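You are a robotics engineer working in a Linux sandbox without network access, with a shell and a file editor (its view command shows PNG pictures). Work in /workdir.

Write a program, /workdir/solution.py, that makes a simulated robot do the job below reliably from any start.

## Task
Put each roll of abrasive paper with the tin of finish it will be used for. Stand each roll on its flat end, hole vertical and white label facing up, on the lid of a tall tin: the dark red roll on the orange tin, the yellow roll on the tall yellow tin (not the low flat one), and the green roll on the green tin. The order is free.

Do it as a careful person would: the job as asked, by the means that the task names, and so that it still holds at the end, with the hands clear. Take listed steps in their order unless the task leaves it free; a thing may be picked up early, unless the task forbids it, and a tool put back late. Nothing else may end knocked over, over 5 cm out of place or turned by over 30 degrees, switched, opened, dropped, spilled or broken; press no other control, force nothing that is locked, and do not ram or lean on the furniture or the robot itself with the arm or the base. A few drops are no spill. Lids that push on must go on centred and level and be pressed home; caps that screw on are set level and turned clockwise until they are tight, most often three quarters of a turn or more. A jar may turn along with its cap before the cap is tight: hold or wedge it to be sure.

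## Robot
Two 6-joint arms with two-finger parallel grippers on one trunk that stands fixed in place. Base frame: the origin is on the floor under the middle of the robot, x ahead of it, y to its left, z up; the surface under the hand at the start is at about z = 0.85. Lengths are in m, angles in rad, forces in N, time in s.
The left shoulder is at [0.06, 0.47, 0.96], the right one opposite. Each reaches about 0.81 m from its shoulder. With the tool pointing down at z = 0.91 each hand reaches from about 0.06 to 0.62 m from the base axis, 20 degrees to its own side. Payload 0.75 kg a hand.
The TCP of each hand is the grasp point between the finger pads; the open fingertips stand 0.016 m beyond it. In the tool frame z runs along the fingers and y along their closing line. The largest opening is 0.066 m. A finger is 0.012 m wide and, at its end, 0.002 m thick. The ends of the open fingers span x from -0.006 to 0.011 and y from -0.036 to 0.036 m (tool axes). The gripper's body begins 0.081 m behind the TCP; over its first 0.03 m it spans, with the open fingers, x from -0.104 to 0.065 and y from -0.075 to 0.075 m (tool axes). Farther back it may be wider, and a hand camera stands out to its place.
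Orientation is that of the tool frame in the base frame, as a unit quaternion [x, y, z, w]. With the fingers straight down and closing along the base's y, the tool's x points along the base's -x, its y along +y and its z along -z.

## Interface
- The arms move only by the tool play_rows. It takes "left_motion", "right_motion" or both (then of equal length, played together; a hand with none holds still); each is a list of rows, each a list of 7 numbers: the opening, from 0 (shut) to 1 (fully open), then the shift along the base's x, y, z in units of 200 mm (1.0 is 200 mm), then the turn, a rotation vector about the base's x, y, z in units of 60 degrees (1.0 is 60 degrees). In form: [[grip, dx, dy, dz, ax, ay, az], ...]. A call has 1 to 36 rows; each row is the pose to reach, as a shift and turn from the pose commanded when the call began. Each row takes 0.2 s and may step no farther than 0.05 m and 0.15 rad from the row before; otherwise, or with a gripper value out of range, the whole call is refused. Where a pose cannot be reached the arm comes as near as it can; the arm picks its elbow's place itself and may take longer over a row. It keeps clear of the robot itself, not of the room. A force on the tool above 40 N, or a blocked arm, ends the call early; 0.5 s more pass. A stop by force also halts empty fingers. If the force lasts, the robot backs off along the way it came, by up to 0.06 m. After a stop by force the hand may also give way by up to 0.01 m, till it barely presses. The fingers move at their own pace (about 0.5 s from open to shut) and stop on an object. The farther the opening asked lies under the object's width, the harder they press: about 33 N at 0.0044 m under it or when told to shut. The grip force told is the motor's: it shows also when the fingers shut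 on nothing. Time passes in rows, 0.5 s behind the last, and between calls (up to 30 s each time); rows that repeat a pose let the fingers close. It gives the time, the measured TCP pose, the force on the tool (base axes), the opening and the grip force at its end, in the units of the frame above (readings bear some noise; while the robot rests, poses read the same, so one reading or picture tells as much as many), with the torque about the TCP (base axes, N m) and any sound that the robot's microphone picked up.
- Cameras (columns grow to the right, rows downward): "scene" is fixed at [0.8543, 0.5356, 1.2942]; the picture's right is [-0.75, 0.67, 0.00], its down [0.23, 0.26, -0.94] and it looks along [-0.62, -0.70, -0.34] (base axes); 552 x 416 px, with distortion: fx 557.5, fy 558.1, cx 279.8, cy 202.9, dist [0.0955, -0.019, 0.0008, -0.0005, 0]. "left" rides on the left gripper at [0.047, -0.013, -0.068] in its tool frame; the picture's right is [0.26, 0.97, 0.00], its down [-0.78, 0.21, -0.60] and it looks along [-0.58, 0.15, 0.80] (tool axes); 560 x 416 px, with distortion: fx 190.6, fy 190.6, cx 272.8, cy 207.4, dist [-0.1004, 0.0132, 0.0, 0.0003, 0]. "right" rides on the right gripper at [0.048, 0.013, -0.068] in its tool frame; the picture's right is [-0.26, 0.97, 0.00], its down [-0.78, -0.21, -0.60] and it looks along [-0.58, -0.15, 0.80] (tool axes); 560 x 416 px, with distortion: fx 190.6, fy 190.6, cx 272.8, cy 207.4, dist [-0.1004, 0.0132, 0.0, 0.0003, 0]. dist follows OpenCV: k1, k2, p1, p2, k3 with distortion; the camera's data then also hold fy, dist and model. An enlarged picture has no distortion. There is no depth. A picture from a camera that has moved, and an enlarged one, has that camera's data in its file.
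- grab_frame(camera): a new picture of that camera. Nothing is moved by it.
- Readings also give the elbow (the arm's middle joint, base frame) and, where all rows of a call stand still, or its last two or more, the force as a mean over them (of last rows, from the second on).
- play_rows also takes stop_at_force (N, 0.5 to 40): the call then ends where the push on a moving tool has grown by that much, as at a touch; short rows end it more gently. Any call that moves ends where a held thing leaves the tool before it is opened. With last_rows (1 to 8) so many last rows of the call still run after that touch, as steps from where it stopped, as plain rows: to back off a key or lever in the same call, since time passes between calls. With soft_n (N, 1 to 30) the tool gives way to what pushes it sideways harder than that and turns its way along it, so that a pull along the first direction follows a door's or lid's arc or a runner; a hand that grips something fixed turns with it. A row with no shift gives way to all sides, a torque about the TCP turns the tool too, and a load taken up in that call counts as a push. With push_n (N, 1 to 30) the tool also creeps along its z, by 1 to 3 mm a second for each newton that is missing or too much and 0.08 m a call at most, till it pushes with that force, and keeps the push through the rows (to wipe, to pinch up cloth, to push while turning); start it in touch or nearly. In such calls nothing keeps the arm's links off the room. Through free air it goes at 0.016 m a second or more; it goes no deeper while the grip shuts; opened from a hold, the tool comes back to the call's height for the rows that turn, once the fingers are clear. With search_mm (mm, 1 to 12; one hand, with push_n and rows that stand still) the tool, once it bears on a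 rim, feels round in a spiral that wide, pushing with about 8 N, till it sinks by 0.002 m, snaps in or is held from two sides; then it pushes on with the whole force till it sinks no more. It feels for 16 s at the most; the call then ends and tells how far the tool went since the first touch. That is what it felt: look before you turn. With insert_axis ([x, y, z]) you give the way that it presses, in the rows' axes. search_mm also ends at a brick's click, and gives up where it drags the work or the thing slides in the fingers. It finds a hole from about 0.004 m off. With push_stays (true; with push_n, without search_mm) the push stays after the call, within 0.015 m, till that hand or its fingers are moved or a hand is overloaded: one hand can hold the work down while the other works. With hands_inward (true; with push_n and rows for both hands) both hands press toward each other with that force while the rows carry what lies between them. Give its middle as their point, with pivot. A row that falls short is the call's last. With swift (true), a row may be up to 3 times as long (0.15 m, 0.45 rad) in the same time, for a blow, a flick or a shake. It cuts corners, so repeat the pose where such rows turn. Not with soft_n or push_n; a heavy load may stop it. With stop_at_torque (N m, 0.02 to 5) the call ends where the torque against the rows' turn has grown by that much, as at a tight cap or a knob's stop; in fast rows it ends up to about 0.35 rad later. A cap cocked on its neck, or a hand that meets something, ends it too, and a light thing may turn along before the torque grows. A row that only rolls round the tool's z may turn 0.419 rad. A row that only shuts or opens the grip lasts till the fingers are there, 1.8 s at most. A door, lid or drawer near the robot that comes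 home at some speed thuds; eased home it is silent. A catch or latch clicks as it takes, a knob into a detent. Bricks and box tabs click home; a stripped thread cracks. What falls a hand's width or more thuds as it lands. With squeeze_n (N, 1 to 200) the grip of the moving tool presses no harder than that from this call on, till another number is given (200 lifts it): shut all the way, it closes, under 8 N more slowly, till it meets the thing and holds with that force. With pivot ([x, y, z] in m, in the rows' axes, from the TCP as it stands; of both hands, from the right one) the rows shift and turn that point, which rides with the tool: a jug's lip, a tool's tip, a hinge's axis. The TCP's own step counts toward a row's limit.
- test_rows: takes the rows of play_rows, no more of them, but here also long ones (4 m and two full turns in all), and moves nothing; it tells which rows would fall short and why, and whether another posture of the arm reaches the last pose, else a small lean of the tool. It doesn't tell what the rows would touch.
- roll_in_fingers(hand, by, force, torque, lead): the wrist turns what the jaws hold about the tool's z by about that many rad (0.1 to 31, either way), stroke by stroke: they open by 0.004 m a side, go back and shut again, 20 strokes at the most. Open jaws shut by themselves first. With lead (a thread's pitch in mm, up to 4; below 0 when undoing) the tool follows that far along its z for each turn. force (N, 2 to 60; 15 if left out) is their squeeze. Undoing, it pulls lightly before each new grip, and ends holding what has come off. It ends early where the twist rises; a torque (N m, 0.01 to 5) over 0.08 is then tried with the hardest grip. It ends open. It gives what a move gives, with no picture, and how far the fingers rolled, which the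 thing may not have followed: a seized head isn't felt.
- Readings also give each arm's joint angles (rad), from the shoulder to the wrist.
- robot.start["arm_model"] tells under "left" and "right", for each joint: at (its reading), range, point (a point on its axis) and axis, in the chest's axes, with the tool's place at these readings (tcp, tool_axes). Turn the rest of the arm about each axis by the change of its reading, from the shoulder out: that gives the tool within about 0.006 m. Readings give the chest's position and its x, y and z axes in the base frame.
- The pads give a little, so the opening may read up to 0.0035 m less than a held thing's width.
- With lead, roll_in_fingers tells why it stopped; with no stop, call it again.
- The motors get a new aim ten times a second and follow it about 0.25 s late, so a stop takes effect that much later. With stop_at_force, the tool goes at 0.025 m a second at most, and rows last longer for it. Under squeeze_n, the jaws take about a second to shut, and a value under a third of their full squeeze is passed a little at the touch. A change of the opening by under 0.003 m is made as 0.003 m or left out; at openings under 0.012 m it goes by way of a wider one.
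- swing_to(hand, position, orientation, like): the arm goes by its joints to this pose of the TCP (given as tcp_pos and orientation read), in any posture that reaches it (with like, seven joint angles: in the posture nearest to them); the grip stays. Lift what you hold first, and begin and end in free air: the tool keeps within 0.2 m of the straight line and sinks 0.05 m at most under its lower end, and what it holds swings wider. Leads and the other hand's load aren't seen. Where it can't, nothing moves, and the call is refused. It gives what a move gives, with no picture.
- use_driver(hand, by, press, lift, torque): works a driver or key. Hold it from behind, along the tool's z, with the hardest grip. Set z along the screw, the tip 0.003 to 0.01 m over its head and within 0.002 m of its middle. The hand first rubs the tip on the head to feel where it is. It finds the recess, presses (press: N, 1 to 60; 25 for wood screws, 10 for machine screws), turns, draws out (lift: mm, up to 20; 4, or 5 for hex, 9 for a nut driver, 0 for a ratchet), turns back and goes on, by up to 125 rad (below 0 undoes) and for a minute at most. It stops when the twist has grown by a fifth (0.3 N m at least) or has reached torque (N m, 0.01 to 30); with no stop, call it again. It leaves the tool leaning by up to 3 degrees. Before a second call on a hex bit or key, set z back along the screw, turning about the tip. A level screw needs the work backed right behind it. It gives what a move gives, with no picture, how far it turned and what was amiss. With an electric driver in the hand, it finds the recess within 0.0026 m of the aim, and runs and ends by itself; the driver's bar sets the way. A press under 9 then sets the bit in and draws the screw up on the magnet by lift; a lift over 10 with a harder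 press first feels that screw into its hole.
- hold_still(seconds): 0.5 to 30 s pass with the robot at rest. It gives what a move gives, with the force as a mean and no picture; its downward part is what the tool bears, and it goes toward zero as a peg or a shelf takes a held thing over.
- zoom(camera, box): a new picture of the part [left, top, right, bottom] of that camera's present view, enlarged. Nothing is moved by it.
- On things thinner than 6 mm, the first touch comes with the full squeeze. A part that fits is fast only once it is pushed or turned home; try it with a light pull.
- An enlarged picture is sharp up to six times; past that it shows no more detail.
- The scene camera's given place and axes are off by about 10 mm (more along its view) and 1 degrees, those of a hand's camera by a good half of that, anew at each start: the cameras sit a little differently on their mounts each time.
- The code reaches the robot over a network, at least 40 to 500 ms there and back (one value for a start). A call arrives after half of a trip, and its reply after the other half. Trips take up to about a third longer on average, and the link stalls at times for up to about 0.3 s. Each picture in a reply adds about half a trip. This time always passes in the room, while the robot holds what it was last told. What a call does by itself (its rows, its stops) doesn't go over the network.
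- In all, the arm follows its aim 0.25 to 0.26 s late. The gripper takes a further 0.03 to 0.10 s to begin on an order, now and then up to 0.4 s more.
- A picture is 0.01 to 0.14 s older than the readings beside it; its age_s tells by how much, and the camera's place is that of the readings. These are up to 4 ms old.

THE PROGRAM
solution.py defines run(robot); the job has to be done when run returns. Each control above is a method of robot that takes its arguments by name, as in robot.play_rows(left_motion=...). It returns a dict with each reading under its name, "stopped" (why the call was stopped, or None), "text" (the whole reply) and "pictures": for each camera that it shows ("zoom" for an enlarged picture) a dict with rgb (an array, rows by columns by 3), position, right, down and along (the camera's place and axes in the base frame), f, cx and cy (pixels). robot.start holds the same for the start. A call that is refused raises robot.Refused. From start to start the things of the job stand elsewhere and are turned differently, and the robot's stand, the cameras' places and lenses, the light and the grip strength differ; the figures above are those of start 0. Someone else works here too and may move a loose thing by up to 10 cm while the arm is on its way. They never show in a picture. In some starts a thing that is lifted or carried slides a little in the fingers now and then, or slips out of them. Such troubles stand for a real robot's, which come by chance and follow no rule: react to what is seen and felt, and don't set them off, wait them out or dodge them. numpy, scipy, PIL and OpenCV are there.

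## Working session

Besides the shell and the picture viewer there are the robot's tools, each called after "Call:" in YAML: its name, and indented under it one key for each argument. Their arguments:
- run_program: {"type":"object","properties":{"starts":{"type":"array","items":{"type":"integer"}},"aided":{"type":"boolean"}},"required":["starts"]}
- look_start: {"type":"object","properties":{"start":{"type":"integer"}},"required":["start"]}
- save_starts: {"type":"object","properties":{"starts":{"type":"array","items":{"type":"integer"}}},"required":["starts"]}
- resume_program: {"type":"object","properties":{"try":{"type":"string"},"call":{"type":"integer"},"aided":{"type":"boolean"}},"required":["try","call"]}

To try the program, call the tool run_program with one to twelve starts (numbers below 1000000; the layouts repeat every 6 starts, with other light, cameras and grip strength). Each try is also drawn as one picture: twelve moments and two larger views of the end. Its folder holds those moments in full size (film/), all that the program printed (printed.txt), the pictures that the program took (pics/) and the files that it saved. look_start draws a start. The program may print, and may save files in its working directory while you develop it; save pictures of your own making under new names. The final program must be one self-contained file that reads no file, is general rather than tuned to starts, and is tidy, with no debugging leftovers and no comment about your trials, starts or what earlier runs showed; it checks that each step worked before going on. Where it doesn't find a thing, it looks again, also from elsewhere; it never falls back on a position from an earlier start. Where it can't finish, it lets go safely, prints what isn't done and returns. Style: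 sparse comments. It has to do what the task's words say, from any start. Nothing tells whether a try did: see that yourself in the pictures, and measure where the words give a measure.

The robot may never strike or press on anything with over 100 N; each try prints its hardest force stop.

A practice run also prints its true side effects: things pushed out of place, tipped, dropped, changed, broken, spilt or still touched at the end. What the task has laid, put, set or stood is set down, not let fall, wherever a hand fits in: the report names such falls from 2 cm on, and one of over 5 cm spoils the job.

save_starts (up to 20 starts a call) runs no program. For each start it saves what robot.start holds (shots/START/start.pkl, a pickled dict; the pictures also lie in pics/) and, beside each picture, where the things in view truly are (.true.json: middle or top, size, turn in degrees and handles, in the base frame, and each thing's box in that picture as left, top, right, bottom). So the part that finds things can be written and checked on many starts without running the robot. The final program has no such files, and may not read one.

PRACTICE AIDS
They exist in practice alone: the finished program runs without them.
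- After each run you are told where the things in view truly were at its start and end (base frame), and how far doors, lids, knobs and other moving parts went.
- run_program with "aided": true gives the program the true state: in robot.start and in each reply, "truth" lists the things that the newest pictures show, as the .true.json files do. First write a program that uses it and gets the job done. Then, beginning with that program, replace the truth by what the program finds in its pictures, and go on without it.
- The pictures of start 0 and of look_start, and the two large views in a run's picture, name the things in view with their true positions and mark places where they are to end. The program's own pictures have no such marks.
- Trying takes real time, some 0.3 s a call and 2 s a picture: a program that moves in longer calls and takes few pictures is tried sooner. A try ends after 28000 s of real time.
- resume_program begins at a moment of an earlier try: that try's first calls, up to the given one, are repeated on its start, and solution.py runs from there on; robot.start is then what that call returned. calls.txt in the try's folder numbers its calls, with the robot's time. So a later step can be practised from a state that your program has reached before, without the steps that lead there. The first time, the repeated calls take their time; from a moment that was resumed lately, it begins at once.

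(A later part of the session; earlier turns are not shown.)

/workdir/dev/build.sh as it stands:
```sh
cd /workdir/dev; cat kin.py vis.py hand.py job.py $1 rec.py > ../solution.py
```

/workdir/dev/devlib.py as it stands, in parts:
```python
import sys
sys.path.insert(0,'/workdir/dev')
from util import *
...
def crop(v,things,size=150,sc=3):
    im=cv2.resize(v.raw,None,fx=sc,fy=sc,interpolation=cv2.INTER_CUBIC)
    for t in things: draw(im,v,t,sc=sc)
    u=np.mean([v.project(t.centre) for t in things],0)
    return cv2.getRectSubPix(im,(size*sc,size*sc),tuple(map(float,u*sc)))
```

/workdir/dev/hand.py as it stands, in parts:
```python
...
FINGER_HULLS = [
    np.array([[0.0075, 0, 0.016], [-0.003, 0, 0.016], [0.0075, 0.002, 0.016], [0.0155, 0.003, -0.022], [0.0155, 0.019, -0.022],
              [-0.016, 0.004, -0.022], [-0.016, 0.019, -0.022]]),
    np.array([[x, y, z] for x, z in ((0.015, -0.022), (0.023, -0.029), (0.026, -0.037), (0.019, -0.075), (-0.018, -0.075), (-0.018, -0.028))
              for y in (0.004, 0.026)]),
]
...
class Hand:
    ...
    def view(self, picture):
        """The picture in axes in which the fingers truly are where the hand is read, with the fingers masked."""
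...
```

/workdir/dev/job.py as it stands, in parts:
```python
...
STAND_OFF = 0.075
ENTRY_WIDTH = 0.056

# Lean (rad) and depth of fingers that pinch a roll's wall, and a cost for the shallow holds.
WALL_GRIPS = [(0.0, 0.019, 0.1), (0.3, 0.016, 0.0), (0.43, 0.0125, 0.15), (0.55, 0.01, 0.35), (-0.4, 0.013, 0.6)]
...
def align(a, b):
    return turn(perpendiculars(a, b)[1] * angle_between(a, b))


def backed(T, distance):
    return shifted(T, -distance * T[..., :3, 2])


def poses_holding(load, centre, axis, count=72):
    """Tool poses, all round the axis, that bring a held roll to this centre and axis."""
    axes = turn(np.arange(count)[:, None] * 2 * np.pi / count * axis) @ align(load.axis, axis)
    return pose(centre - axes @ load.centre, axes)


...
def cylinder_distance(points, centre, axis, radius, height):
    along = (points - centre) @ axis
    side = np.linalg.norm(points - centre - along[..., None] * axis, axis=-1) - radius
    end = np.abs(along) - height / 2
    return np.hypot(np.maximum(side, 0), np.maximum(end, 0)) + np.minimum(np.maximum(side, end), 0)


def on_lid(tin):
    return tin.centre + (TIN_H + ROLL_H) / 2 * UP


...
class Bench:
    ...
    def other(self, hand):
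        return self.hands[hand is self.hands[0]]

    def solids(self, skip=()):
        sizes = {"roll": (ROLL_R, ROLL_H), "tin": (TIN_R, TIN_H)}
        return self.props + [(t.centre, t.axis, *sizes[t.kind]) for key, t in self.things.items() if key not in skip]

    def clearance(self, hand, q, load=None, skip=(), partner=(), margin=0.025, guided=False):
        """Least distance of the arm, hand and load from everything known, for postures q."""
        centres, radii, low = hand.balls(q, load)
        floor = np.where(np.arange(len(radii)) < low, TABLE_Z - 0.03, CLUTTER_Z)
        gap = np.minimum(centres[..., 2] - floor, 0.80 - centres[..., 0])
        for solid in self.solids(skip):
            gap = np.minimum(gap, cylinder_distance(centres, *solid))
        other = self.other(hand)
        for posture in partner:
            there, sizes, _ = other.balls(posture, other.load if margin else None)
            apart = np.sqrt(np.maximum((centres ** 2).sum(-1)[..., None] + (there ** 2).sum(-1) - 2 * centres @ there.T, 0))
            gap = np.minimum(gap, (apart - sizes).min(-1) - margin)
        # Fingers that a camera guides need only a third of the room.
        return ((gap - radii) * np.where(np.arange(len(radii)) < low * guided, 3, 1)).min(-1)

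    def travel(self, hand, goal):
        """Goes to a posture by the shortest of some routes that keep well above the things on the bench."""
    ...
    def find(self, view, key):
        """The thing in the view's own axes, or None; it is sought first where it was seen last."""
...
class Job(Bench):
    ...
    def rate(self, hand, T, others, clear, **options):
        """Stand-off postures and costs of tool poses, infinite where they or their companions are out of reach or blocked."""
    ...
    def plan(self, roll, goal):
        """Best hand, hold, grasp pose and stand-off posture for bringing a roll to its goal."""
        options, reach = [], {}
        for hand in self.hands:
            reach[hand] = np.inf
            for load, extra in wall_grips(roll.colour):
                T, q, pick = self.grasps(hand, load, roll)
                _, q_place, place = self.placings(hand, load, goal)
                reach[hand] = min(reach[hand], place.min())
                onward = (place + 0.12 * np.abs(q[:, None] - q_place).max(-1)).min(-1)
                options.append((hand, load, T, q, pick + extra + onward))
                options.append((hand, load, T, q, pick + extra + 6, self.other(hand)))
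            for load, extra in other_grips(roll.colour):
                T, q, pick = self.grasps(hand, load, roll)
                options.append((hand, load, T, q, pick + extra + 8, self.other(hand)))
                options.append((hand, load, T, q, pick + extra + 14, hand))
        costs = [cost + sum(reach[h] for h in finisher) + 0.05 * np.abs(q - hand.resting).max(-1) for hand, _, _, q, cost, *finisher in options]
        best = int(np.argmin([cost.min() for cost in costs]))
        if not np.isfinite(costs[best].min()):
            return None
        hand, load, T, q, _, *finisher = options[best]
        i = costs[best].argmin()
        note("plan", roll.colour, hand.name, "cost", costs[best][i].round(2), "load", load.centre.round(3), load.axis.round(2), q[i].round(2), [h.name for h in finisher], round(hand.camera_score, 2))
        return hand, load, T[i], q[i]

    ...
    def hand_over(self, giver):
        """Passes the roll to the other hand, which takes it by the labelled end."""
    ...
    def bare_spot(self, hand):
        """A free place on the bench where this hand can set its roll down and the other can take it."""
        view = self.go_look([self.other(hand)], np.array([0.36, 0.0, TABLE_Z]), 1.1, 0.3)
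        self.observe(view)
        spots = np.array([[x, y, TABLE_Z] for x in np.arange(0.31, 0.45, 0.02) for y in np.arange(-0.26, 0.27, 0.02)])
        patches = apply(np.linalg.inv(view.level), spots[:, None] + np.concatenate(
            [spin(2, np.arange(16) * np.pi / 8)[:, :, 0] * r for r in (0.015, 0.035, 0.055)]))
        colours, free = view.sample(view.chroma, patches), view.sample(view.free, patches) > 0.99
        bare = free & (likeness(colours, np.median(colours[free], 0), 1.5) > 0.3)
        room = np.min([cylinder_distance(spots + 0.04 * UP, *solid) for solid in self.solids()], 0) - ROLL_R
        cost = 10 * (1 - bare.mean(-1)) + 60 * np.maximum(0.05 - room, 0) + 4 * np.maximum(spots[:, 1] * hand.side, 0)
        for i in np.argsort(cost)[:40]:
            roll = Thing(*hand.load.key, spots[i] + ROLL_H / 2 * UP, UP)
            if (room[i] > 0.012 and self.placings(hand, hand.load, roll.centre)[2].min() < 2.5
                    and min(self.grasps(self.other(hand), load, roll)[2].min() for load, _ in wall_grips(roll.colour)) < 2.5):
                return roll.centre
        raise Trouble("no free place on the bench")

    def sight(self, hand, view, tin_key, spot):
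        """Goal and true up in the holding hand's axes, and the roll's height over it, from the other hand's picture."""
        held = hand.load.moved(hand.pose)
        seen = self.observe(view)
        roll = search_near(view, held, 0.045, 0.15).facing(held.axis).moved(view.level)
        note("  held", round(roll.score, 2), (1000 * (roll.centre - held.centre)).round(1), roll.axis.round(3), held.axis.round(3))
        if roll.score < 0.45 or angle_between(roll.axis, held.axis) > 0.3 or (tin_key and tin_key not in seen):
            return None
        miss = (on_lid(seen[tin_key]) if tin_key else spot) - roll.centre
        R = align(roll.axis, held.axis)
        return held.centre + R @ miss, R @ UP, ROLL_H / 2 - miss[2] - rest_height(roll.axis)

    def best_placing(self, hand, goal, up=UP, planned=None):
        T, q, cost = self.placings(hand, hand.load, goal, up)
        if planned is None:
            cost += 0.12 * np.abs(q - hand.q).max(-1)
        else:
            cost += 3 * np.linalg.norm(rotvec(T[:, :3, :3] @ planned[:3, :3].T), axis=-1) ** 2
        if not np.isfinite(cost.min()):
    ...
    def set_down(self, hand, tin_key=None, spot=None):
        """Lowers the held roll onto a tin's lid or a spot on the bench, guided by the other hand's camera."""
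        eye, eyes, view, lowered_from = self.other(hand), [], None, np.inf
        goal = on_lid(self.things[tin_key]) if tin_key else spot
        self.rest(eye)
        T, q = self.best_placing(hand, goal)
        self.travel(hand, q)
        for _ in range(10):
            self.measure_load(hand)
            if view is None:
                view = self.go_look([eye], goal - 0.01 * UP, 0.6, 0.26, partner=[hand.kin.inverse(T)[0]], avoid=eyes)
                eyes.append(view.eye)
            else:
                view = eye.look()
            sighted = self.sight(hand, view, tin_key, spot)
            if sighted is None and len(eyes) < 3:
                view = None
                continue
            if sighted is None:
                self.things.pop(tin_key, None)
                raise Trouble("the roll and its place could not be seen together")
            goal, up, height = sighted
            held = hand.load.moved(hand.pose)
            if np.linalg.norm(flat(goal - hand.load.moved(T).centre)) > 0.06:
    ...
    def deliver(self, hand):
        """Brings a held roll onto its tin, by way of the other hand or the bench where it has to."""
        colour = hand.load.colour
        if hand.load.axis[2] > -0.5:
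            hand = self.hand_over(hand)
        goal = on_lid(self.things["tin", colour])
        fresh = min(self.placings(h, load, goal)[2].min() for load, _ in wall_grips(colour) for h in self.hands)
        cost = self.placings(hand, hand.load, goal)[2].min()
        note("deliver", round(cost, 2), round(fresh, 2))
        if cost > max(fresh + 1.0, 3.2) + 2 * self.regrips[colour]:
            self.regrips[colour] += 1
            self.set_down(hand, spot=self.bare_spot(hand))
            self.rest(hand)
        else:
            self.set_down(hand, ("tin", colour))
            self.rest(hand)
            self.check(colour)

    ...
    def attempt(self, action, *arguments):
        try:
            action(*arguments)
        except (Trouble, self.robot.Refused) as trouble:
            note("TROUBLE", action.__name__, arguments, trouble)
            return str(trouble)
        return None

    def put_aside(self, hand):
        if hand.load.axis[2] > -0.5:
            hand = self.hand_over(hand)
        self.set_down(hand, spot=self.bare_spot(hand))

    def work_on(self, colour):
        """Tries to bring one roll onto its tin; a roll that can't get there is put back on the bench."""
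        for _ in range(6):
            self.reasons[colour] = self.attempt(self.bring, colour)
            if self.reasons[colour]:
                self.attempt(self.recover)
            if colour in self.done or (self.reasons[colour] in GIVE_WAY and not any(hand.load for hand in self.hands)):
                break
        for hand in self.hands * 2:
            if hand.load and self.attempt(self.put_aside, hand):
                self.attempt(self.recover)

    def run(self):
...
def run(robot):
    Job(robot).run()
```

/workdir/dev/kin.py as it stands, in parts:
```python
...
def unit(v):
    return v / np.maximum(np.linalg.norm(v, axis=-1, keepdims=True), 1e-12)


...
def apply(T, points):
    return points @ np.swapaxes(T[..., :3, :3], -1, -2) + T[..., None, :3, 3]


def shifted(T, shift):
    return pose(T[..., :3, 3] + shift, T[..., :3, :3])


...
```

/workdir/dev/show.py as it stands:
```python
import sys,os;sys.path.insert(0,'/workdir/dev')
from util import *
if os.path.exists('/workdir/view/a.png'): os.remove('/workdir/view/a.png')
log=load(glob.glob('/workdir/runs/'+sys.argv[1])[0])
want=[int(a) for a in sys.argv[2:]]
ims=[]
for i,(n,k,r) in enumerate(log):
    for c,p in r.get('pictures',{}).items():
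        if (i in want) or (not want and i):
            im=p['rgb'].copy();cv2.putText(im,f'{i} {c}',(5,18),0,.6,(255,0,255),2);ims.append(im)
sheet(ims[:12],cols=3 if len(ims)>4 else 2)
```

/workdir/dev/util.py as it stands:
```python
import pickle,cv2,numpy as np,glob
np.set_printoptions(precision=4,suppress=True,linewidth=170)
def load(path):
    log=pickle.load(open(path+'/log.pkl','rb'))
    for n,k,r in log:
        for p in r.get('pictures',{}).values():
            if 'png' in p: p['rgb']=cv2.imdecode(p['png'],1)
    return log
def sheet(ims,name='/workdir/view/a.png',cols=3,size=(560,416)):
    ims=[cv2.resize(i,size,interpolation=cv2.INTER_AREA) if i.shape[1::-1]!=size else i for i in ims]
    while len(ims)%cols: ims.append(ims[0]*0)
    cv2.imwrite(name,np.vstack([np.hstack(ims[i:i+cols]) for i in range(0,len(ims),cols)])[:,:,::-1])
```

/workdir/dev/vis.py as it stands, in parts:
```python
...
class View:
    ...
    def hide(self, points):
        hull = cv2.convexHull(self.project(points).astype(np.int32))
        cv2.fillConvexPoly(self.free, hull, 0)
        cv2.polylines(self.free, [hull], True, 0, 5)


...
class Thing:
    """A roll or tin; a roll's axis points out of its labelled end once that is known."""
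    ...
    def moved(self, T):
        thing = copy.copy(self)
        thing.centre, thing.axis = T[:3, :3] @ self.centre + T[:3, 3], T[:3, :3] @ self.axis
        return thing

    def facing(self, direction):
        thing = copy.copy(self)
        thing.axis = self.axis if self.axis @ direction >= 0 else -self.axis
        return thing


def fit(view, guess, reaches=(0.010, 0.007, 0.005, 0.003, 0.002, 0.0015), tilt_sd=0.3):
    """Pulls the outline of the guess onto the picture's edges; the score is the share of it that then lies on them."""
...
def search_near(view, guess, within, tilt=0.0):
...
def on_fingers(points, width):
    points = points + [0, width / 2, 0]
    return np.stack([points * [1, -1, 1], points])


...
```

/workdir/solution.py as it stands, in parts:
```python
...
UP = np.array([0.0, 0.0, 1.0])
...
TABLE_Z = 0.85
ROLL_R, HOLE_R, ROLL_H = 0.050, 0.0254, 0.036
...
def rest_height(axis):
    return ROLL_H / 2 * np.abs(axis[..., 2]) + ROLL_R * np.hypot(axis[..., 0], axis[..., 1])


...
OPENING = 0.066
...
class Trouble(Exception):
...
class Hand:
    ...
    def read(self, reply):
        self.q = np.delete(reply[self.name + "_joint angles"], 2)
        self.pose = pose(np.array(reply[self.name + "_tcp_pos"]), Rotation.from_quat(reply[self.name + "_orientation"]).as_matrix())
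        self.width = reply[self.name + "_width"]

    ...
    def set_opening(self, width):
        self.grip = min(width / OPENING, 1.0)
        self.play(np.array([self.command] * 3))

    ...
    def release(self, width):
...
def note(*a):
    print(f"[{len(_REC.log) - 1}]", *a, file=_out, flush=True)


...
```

View /workdir/view/a.png

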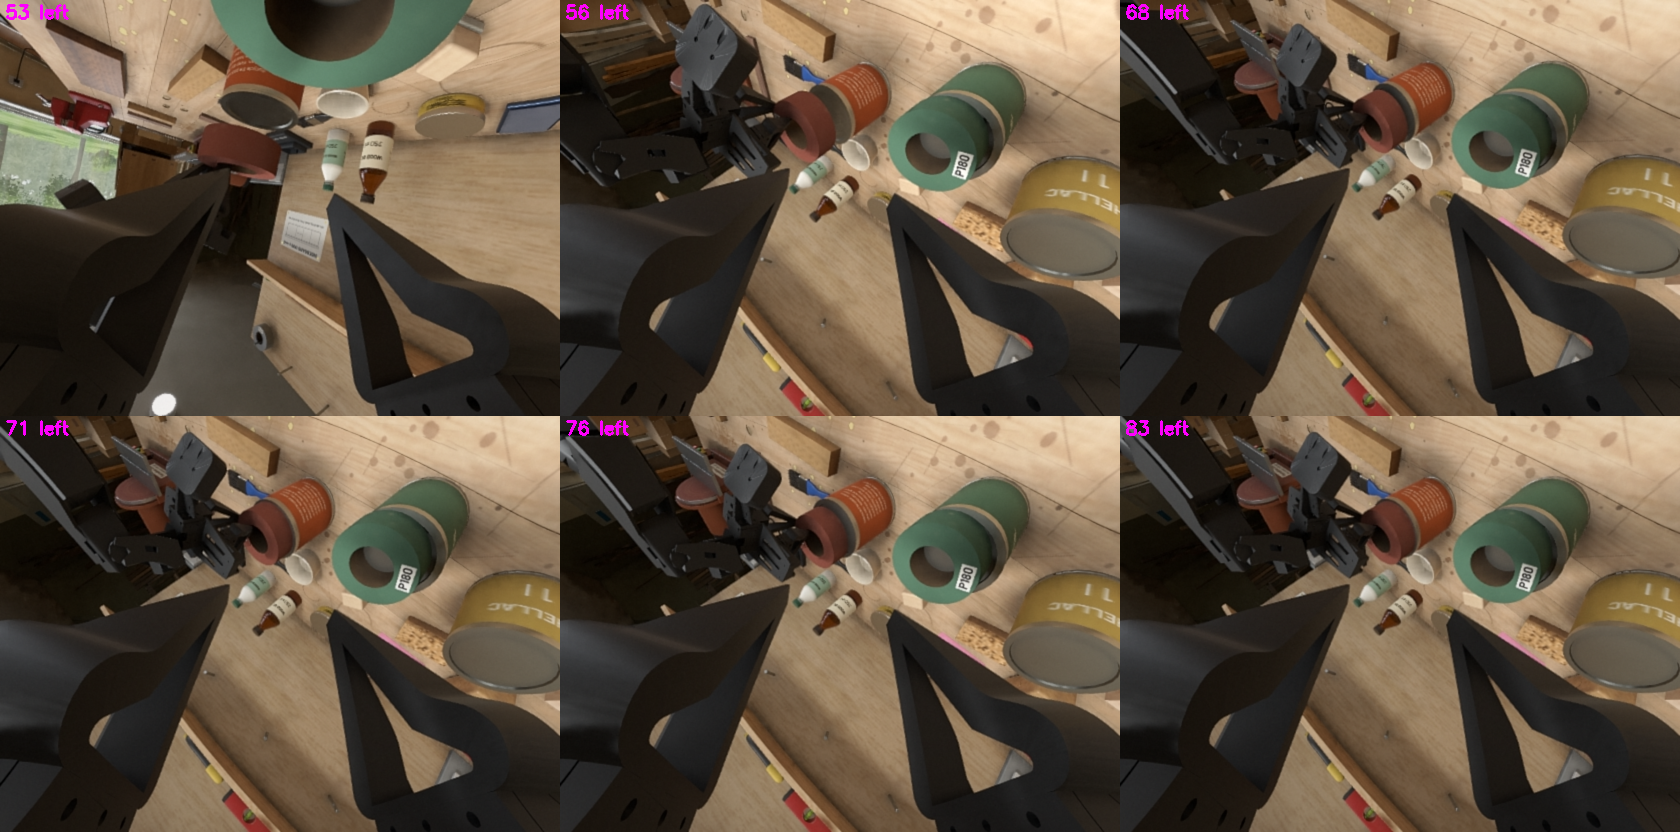

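```bash
cd /workdir && grep -v "find" runs/011_start23/out.txt | grep -E "held|place|plan|result" | sed 's/  */ /g' | cut -c1-120; python3 dev/show.py '011_start23' 80 91
```

```text
[6] plan green left cost 1.92 load [-0.008 0.036 0.019] [ 0.52 0. -0.85] [ 1.05 0.52 1.17 -0. 0.99 -0.9 ] [] 0.99
[23] held 0.8 [ 12.5 -10.4 9.4] [-0.228 0.273 0.935] [-0.231 0.224 0.947]
[23] place height 26.2 miss 44.3 tilt 18.9 [ 0.89 0.49 1.14 -0.53 0.82 -2.16]
[28] held 0.84 [ 10.3 -12.2 9.1] [-0.215 0.241 0.946] [-0.222 0.19 0.956]
[28] place height 8.5 miss 3.6 tilt 18.8 [ 0.87 0.67 0.89 -0.39 0.83 -2.47]
[31] held 0.82 [12. -3.6 -3. ] [-0.22 0.181 0.958] [-0.215 0.197 0.957]
[31] place height 0.0 miss 7.7 tilt 16.6 [ 0.86 0.65 0.95 -0.39 0.79 -2.46]
[37] result green [-2.7 -3.7 0. ] 1 [0.01 0.02 1. ] True
[39] plan red right cost 0.2 load [-0.004 -0.036 0.016] [ 0.3 0. -0.96] [ 0.16 0.05 1.91 0.7 1.27 -1.15] [] 0.99
[53] held 0.72 [2.3 3. 3.9] [-0.204 0.127 0.971] [-0.16 0.091 0.983]
[53] place height 46.1 miss 9.2 tilt 6.3 [ 0.56 0.47 0.95 -0.26 1.57 -2.09]
[57] held 0.73 [ 2. 0.9 -0.4] [-0.083 -0.039 0.996] [-0.053 -0.089 0.995]
[57] place height 9.0 miss 2.0 tilt 5.3 [ 0.46 0.46 1.09 -0.03 1.43 -2.2 ]
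[60] held 0.73 [4.2 3.3 1.1] [-0.062 -0.051 0.997] [-0.017 -0.081 0.997]
[60] place height 0.2 miss 2.3 tilt 4.6 [ 0.46 0.46 1.11 -0.03 1.4 -2.21]
[66] result red [-0.7 0. 0. ] -5 [0. 0.02 1. ] True
[66] plan yellow left cost 0.17 load [-0.004 -0.036 0.016] [ 0.3 0. -0.96] [ 1. 0.02 1.94 -0.56 0.9 1.13] [] 0.99
[80] held 0.49 [26.9 4.3 -9.1] [0.108 0.168 0.98 ] [-0.005 0.051 0.999]
[80] place height 33.8 miss 34.8 tilt 0.0 [0.4 0.5 0.89 0.26 1.6 2.15]
[84] held 0.62 [ 8.9 -11.2 0.9] [-0.098 -0.099 0.99 ] [-0.109 -0.123 0.986]
[84] place height 13.4 miss 12.7 tilt 8.0 [0.55 0.5 1. 0.02 1.44 2.33]
[88] held 0.64 [ 9.1 -12.3 0.1] [-0.097 -0.095 0.991] [-0.107 -0.127 0.986]
[88] place height 11.0 miss 1.5 tilt 7.8 [0.52 0.52 0.97 0.02 1.45 2.31]
[91] held 0.48 [ -5.3 -19.2 18.1] [-0.082 -0.113 0.99 ] [-0.115 -0.12 0.986]
[91] place height 17.8 miss 22.2 tilt 8.0 [0.52 0.5 1.04 0.02 1.39 2.31]
[96] held 0.58 [ 9. -13.2 -0.5] [-0.102 -0.05 0.993] [-0.12 -0.09 0.989]
[96] place height -0.6 miss 22.9 tilt 6.5 [0.49 0.56 0.95 0.04 1.42 2.27]
[100] held 0.64 [ 8.3 -12.8 -1.3] [-0.101 -0.057 0.993] [-0.122 -0.089 0.989]
[100] place height 10.5 miss 0.2 tilt 6.6 [0.52 0.49 1.02 0.03 1.41 2.31]
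[103] held 0.58 [ 8.9 -12.7 -1.2] [-0.113 -0.051 0.992] [-0.129 -0.082 0.988]
[103] place height -0.8 miss 1.0 tilt 7.1 [0.52 0.48 1.08 0.03 1.35 2.31]
[108] result yellow [5.4 2.6 0. ] -9 [ 0.02 -0.02 1. ] True
[110] result green [-4.2 -6. -0. ] -4 [-0.01 -0.01 1. ] True
[112] result red [-0.5 -0.8 0. ] 3 [ 0.01 -0.01 1. ] True
[114] result yellow [-1.2 0.7 0. ] 4 [0. 0.01 1. ] True
```

View /workdir/view/a.png

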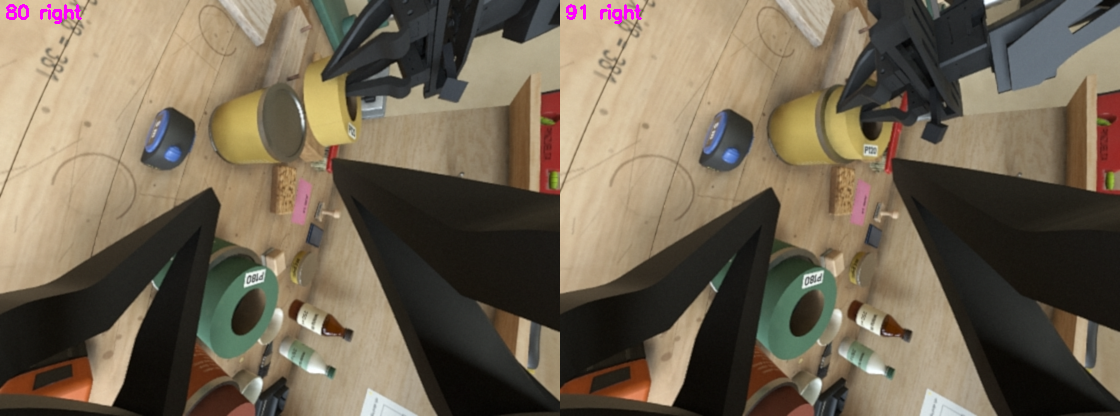

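```bash
cd /workdir && cat > dev/replay.py <<'EOF'
from devlib import *
import devlib
class Replay:
    class Refused(Exception): pass
    def __init__(s,run):
        s.log=load(glob.glob('/workdir/runs/'+run)[0]);s.start=s.log[0][2];s.i=0
    def __getattr__(s,name):
        def call(**k):
            s.i+=1
            if s.i>=len(s.log) or s.log[s.i][0]!=name: raise StopIteration(f'diverged at {s.i}')
            return s.log[s.i][2]
        return call
def quiet(): devlib.note=lambda *a:None
EOF
cat > /tmp/e.py <<'EOF'
import sys;sys.path.insert(0,'/workdir/dev')
from replay import *
quiet()
def go(run):
    out=[]
    class J(Job):
        def sight(self,hand,view,tin_key,spot):
            held=hand.load.moved(hand.pose)
            r=Job.sight(self,hand,view,tin_key,spot)
            a=search_near(view,held,.045,.15).facing(held.axis)
            v=copy.copy(view);v.free=view.free.copy()
            T=shifted(hand.pose,a.centre-held.centre)
            for hull in FINGER_HULLS:
                for f in on_fingers(hull,hand.width): v.hide(apply(T,f))
            b=search_near(v,a,.012,.1)
            ray=unit(a.centre-view.eye);tin=self.find(view,tin_key)
            out.append(f"{run} {self.robot.i} {tin_key[1]:6s} d={np.linalg.norm(a.centre-view.eye):.2f} plain {a.score:.2f} {1000*(a.centre-held.centre)@ray:6.1f} masked {b.score:.2f} {1000*(b.centre-held.centre)@ray:6.1f}"+(f" tin {tin.score:.2f} {1000*np.linalg.norm(tin.centre-view.eye):.1f}" if tin else ''))
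            return r
    try: J(Replay(run)).run()
    except StopIteration as e: out.append(str(e))
    return out
from multiprocessing import Pool
import os;print(os.cpu_count())
for o in Pool(4).map(go,[f'011_start{s}' for s in range(18,24)]): print('\n'.join(l[9:] for l in o))
EOF
OMP_NUM_THREADS=1 python3 /tmp/e.py
```

```text
2multiprocessing.pool.RemoteTraceback: 
"""
Traceback (most recent call last):
  File "/tmp/e.py", line 19, in go
    try: J(Replay(run)).run()
         ~~~~~~~~~~~~~~~~~~^^
  File "<string>", line 583, in run
  File "<string>", line 559, in attempt
  File "<string>", line 261, in survey
  File "<string>", line 213, in observe
  File "<string>", line 213, in <genexpr>
  File "<string>", line 191, in find
KeyError: 'v'
"""

The above exception was the direct cause of the following exception:

Traceback (most recent call last):
  File "/tmp/e.py", line 24, in <module>
    for o in Pool(4).map(go,[f'011_start{s}' for s in range(18,24)]): print('\n'.join(l[9:] for l in o))
             ~~~~~~~~~~~^^^^^^^^^^^^^^^^^^^^^^^^^^^^^^^^^^^^^^^^^^^^
KeyError: 'v'
```

```bash
cd /workdir && sed -i 's/TINS/TIN_NAMES/g' dev/devlib.py && sed -i 's/Pool(4)/Pool(2)/' /tmp/e.py && OMP_NUM_THREADS=1 python3 /tmp/e.py
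```

```text
2
18 21 green  d=0.26 plain 0.83   -0.8 masked 0.94   -0.8 tin 0.82 334.3
18 26 green  d=0.28 plain 0.83   -1.8 masked 0.93   -1.8 tin 0.81 333.1
18 29 green  d=0.28 plain 0.85   -1.0 masked 0.95   -0.9 tin 0.84 332.5
18 51 red    d=0.25 plain 0.80    5.4 masked 0.94    5.5 tin 0.78 324.9
18 55 red    d=0.27 plain 0.78    5.9 masked 0.94    6.0 tin 0.77 324.7
18 58 red    d=0.27 plain 0.69    5.2 masked 0.78    5.4 tin 0.79 324.7
18 78 yellow d=0.26 plain 0.67   -4.1 masked 0.90   -4.0 tin 0.83 329.9
18 83 yellow d=0.27 plain 0.66   -3.6 masked 0.94   -3.6 tin 0.80 326.5
18 86 yellow d=0.28 plain 0.67   -2.5 masked 0.95   -2.8 tin 0.82 326.4
19 21 green  d=0.25 plain 0.85   -2.0 masked 0.96   -1.9 tin 0.79 327.3
19 26 green  d=0.27 plain 0.80   -2.6 masked 0.91   -2.6 tin 0.79 325.6
19 29 green  d=0.27 plain 0.83   -1.7 masked 0.93   -1.6 tin 0.80 322.5
19 49 red    d=0.24 plain 0.83   -3.9 masked 0.94   -3.9 tin 0.76 320.5
19 54 red    d=0.27 plain 0.82   -3.0 masked 0.95   -2.9 tin 0.72 320.4
19 57 red    d=0.27 plain 0.75   -2.7 masked 0.85   -2.7 tin 0.73 320.7
19 78 yellow d=0.27 plain 0.81   -1.2 masked 0.92   -1.1 tin 0.79 318.2
19 83 yellow d=0.26 plain 0.84   -2.9 masked 0.96   -2.9 tin 0.80 318.7
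19 86 yellow d=0.27 plain 0.82   -1.7 masked 0.94   -1.5 tin 0.79 319.2
20 25 green  d=0.25 plain 0.81    1.1 masked 0.92    1.3 tin 0.79 326.3
20 30 green  d=0.26 plain 0.85    0.3 masked 0.96    0.4 tin 0.81 324.7
20 33 green  d=0.27 plain 0.81    0.5 masked 0.89    0.3 tin 0.80 325.2
20 53 red    d=0.25 plain 0.85    4.5 masked 0.86    4.5
20 56 red    d=0.32 plain 0.84    7.7 masked 0.97    7.6 tin 0.83 408.0
20 61 red    d=0.35 plain 0.83    4.5 masked 0.94    4.2 tin 0.81 408.8
20 64 red    d=0.36 plain 0.73   -1.5 masked 0.83   -8.7 tin 0.80 410.8
20 68 red    d=0.36 plain 0.82    4.6 masked 0.93    4.5 tin 0.83 411.2
20 71 red    d=0.35 plain 0.66   -9.4 masked 0.78  -10.5 tin 0.82 412.4
20 76 red    d=0.37 plain 0.81    4.6 masked 0.93    4.2 tin 0.82 412.7
20 80 red    d=0.36 plain 0.81    4.2 masked 0.92    3.9 tin 0.81 414.0
20 83 red    d=0.35 plain 0.73   -8.2 masked 0.84  -10.0 tin 0.82 413.7
20 87 red    d=0.37 plain 0.83    4.2 masked 0.94    3.8 tin 0.83 414.5
20 97 red    d=0.26 plain 0.82    2.2 masked 0.84    2.2 tin 0.42 319.8
20 102 red    d=0.28 plain 0.70    2.3 masked 0.81    2.7 tin 0.41 319.1
20 105 red    d=0.28 plain 0.59    2.4 masked 0.68    0.8 tin 0.44 319.5
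20 128 yellow d=0.27 plain 0.78   -2.3 masked 0.91   -2.2 tin 0.72 327.3
20 133 yellow d=0.27 plain 0.78   -3.1 masked 0.90   -3.1 tin 0.75 327.6
20 136 yellow d=0.28 plain 0.77   -1.6 masked 0.91   -1.7 tin 0.73 327.1
21 24 green  d=0.26 plain 0.81   11.8 masked 0.89   11.9 tin 0.77 338.2
21 29 green  d=0.27 plain 0.80    8.5 masked 0.90    8.5 tin 0.78 333.7
21 32 green  d=0.27 plain 0.80    8.3 masked 0.89    8.3 tin 0.80 331.3
21 54 red    d=0.24 plain 0.78    2.4 masked 0.91    2.4 tin 0.80 330.8
21 58 red    d=0.28 plain 0.81    4.0 masked 0.94    4.1 tin 0.83 330.3
21 61 red    d=0.29 plain 0.69    3.9 masked 0.80    4.0 tin 0.79 330.6
21 81 yellow d=0.27 plain 0.81    5.1 masked 0.88    5.0 tin 0.76 333.5
21 85 yellow d=0.28 plain 0.75    4.5 masked 0.88    4.3 tin 0.70 331.7
21 88 yellow d=0.29 plain 0.77    5.6 masked 0.90    5.6 tin 0.72 331.0
21 91 yellow d=0.29 plain 0.78    6.2 masked 0.91    6.1 tin 0.82 338.4
22 24 green  d=0.27 plain 0.83   10.5 masked 0.92   10.5 tin 0.84 345.6
22 28 green  d=0.29 plain 0.66   11.5 masked 0.89   11.5 tin 0.83 346.1
22 31 green  d=0.30 plain 0.72   11.7 masked 0.78   11.8 tin 0.84 345.6
22 52 red    d=0.25 plain 0.79   11.1 masked 0.93   11.2 tin 0.71 335.1
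22 55 red    d=0.28 plain 0.69   13.8 masked 0.88   13.8 tin 0.72 334.5
22 58 red    d=0.29 plain 0.75   12.8 masked 0.88   12.9 tin 0.71 334.2
22 78 yellow d=0.27 plain 0.74    0.9 masked 0.92   -6.3 tin 0.77 326.5
22 83 yellow d=0.27 plain 0.71   -9.9 masked 0.86  -10.5 tin 0.78 327.5
22 87 yellow d=0.27 plain 0.70  -10.5 masked 0.88  -10.3 tin 0.79 327.2
22 92 yellow d=0.27 plain 0.70   -9.8 masked 0.89   -9.6 tin 0.77 326.8
22 95 yellow d=0.28 plain 0.70   -8.2 masked 0.85   -8.2 tin 0.77 327.2
23 23 green  d=0.26 plain 0.80    1.5 masked 0.94    1.8 tin 0.68 313.0
23 28 green  d=0.24 plain 0.84    1.6 masked 0.96    1.6 tin 0.68 311.2
23 31 green  d=0.25 plain 0.82    1.9 masked 0.95    1.9 tin 0.69 311.0
23 53 red    d=0.24 plain 0.72   -2.6 masked 0.93   -2.4 tin 0.78 319.4
23 57 red    d=0.26 plain 0.73   -0.9 masked 0.94   -1.0 tin 0.78 319.5
23 60 red    d=0.27 plain 0.73   -1.0 masked 0.93   -0.8 tin 0.78 319.2
23 80 yellow d=0.29 plain 0.49   25.7 masked 0.66   28.5 tin 0.84 331.1
23 84 yellow d=0.27 plain 0.62    1.5 masked 0.91    1.7 tin 0.86 333.0
23 88 yellow d=0.28 plain 0.64    1.7 masked 0.90    1.5 tin 0.83 332.7
23 91 yellow d=0.26 plain 0.48  -21.1 masked 0.75  -21.3 tin 0.83 336.9
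23 96 yellow d=0.30 plain 0.58    1.8 masked 0.81    1.5 tin 0.86 331.7
23 100 yellow d=0.27 plain 0.64    1.2 masked 0.92    1.5 tin 0.85 330.5
23 103 yellow d=0.28 plain 0.58    2.0 masked 0.75    1.5 tin 0.85 330.5
```

```bash
cd /workdir && cat > /tmp/e2.py <<'EOF'
import sys;sys.path.insert(0,'/workdir/dev')
from replay import *
quiet()
def go(a):
    run,idx=a;out=[];ims=[];bias={}
    class J(Job):
        def sight(self,hand,view,tin_key,spot):
            held=hand.load.moved(hand.pose)
            r=Job.sight(self,hand,view,tin_key,spot)
            a=search_near(view,held,.045,.15).facing(held.axis);ray=unit(a.centre-view.eye)
            if self.robot.i in idx:
                res=[]
                for d in (-.02,-.01,0,.01,.02):
                    g=Thing(*a.key,a.centre+d*ray,held.axis);b=fit(view,g,reaches=(.005,.003,.002,.0015));res.append(f"{b.score:.2f}/{1000*(b.centre-held.centre)@ray:.0f}")
                out.append(f"{run} {self.robot.i} plain {a.score:.2f}/{1000*(a.centre-held.centre)@ray:.0f} | "+' '.join(res))
                view.raw=self.robot.log[self.robot.i][2]['pictures'][self.other(hand).name]['rgb']
                ims.append(crop(view,[a],size=100,sc=4))
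            return r
    try: J(Replay(run)).run()
    except StopIteration as e: out.append(str(e))
    return out,ims
from multiprocessing import Pool
I=[]
for o,ims in Pool(2).map(go,[('011_start20',(64,71,83)),('011_start23',(80,91)),('011_start22',(78,))]): print('\n'.join(o));I+=ims
sheet(I,cols=3,size=(400,400))
EOF
OMP_NUM_THREADS=1 python3 /tmp/e2.py
```

```text
011_start20 64 plain 0.73/-2 | 0.72/-3 0.73/-3 0.72/-3 0.73/-3 0.72/-2
011_start20 71 plain 0.66/-9 | 0.65/-9 0.65/-9 0.65/-10 0.63/5 0.62/5
011_start20 83 plain 0.73/-8 | 0.73/-8 0.73/-8 0.73/-8 0.73/-8 0.71/1
011_start23 80 plain 0.49/26 | 0.37/2 0.38/3 0.46/2 0.51/21 0.54/40
011_start23 91 plain 0.48/-21 | 0.48/-21 0.48/-21 0.48/-21 0.48/-21 0.54/2
011_start22 78 plain 0.74/1 | 0.73/2 0.72/1 0.73/2 0.73/1 0.74/1
```

View /workdir/view/a.png

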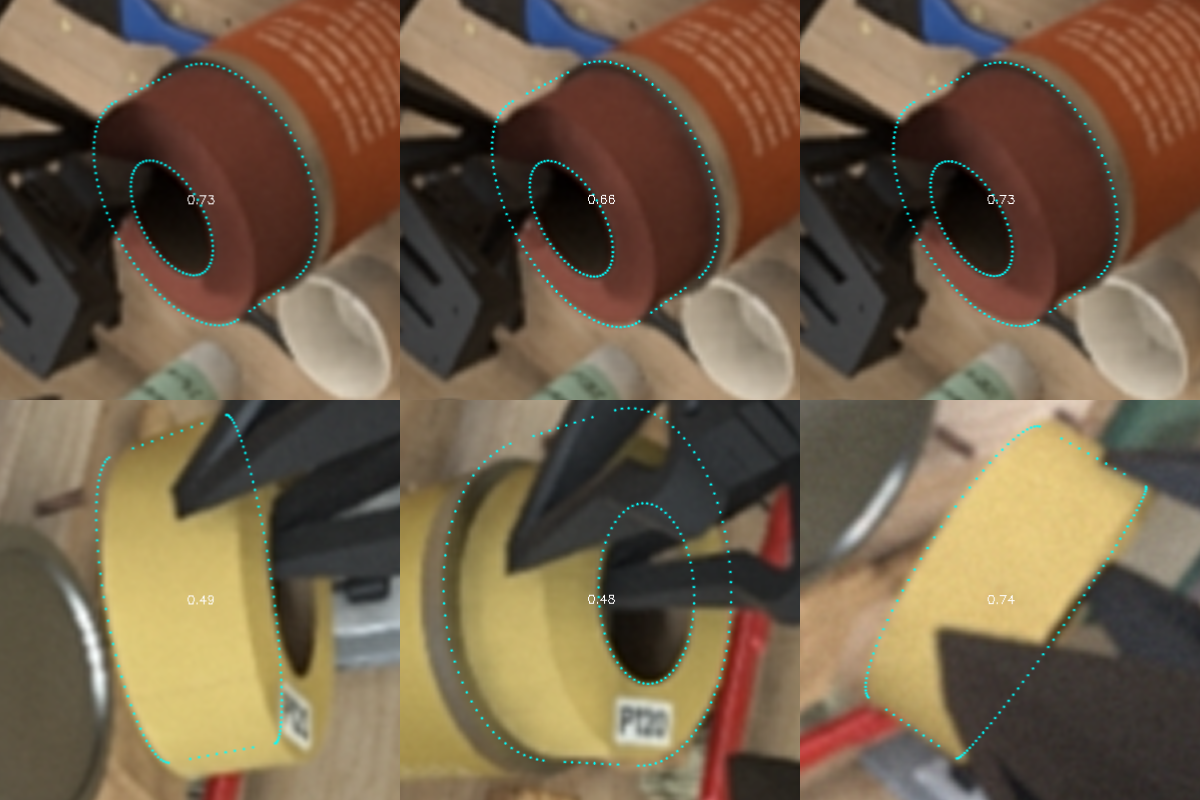

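```bash
cd /workdir && cp dev/job.py dev/job_v1.py && python3 - <<'EOF'
import re
p='/workdir/dev/job.py';s=open(p).read()
def rep(a,b):
    global s
    assert s.count(a)==1,(s.count(a),a)
    s=s.replace(a,b)
rep('''    def sight(self, hand, view, tin_key, spot):
''','''    def sight(self, hand, view, tin_key, spot, earlier):
''')
rep('''        miss = (on_lid(seen[tin_key]) if tin_key else spot) - roll.centre
        R = align(roll.axis, held.axis)
        return held.centre + R @ miss, R @ UP, ROLL_H / 2 - miss[2] - rest_height(roll.axis)
''','''        R = align(roll.axis, held.axis)
        goal = held.centre + R @ ((on_lid(seen[tin_key]) if tin_key else spot) - roll.centre)
        # Distance is the least certain part of a fit, so the best pictures so far decide it.
        ray = R @ unit(roll.centre - view.eye)
        earlier.append((goal, (roll.score * (seen[tin_key].score if tin_key else 1)) ** 12))
        offsets, weights = zip(*[((g - goal) @ ray, w) for g, w in earlier if np.linalg.norm(np.cross(g - goal, ray)) < 0.015])
        goal = goal + np.average(offsets, weights=weights) * ray
        return goal, R @ UP, (held.centre - goal) @ R @ UP + ROLL_H / 2 - rest_height(roll.axis)
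''')
rep('''        eye, eyes, view, lowered_from = self.other(hand), [], None, np.inf
''','''        eye, eyes, goals, view, lowered_from = self.other(hand), [], [], None, np.inf
''')
rep("self.sight(hand, view, tin_key, spot)\n","self.sight(hand, view, tin_key, spot, goals)\n")
rep('''ENTRY_WIDTH = 0.056
''','''ENTRY_WIDTH = 0.056
SPOTS = np.array([[x, y, TABLE_Z] for x in np.arange(0.31, 0.45, 0.02) for y in np.arange(-0.26, 0.27, 0.02)])
''')
rep('''    def clearance(self''','''    def room(self, spots):
        """How much free space a roll would have round it at these spots on the bench."""
        return np.min([np.ones(len(spots))] + [cylinder_distance(spots + 0.04 * UP, *solid) for solid in self.solids()], 0) - ROLL_R

    def clearance(self''')
rep('''        spots = np.array([[x, y, TABLE_Z] for x in np.arange(0.31, 0.45, 0.02) for y in np.arange(-0.26, 0.27, 0.02)])
        patches = apply(np.linalg.inv(view.level), spots[:, None] +''','''        patches = apply(np.linalg.inv(view.level), SPOTS[:, None] +''')
rep('''        room = np.min([cylinder_distance(spots + 0.04 * UP, *solid) for solid in self.solids()], 0) - ROLL_R
''','''        room = self.room(SPOTS)
''')
rep("4 * np.maximum(spots[:, 1] * hand.side, 0)","4 * np.maximum(SPOTS[:, 1] * hand.side, 0)")
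rep("spots[i] + ROLL_H / 2 * UP, UP)","SPOTS[i] + ROLL_H / 2 * UP, UP)")
rep('''    def put_aside(self, hand):
        if hand.load.axis[2] > -0.5:
            hand = self.hand_over(hand)
        self.set_down(hand, spot=self.bare_spot(hand))
''','''    def put_aside(self, hand):
        self.set_down(hand, spot=self.bare_spot(hand))

    def let_go(self, hand):
        """Last resort: lowers the roll unwatched onto the freest spot that this hand reaches."""
        y, z = hand.load.axis[1:]
        axis = np.array([0.0, np.sign(y), 0.0]) if abs(y) > abs(z) else -np.sign(z) * UP
        self.attempt(self.rest, self.other(hand))
        for spot in SPOTS[np.argsort(-self.room(SPOTS))]:
            T = poses_holding(hand.load, spot + rest_height(axis) * UP, axis)
            q, cost = self.rate(hand, T, [backed(T, 0.06)], 0.04)
            if np.isfinite(cost.min()):
                self.travel(hand, q[cost.argmin()])
                self.attempt(hand.glide, T[cost.argmin()])
                return hand.release(OPENING if axis[1] else ENTRY_WIDTH)
''')
rep('''        for hand in self.hands * 2:
            if hand.load and self.attempt(self.put_aside, hand):
                self.attempt(self.recover)
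''','''        for hand in self.hands:
            for action in (self.put_aside, self.let_go, self.let_go):
                if hand.load and self.attempt(action, hand):
                    self.attempt(self.recover)
''')
rep('''            self.regrips[colour] += 1
            self.set_down(hand, spot=self.bare_spot(hand))
''','''            self.regrips[colour] += 1
            self.put_aside(hand)
''')
open(p,'w').write(s)
EOF
cat > dev/exp3.py <<'EOF'


# Development test: lets each roll fall once on its way, as if it had slipped out.
_deliver = Job.deliver


def _dropping_deliver(self, hand):
    if not hasattr(self, "rng"):
        self.rng, self.dropped = np.random.default_rng(int(self.robot.start["pictures"]["scene"]["rgb"].sum())), set()
    colour = hand.load.colour
    if colour in self.dropped or len(self.dropped) >= 2 or (colour == "green" and self.rng.random() < 0.3):
        self.dropped.add(colour) if len(self.dropped) >= 2 else None
        return _deliver(self, hand)
    self.dropped.add(colour)
    T, q = self.best_placing(hand, on_lid(self.things["tin", colour]))
    share, follow = self.rng.uniform(0, 0.9), hand.follow

    def part(waypoints, **k):
        corners = np.vstack([hand.q, waypoints])
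        s = np.r_[0, np.cumsum(np.abs(np.diff(corners, axis=0)).max(1))]
        end = np.array([np.interp(share * s[-1], s, c) for c in corners.T])
        follow(list(corners[1:][s[1:] < share * s[-1]]) + [end])
    hand.follow = part
    self.travel(hand, q)
    del hand.follow
    hand.set_opening(0.056)
    hand.set_opening(0.0)
    note("NOTE dropped", colour, round(share, 2), hand.load.moved(hand.pose).centre.round(3), hand.width)
    raise Trouble("test drop")


Job.deliver = _dropping_deliver
EOF
sh dev/build.sh exp3.py && python3 -c "import ast;ast.parse(open('/workdir/solution.py').read())"
```

```text
(no output)
```

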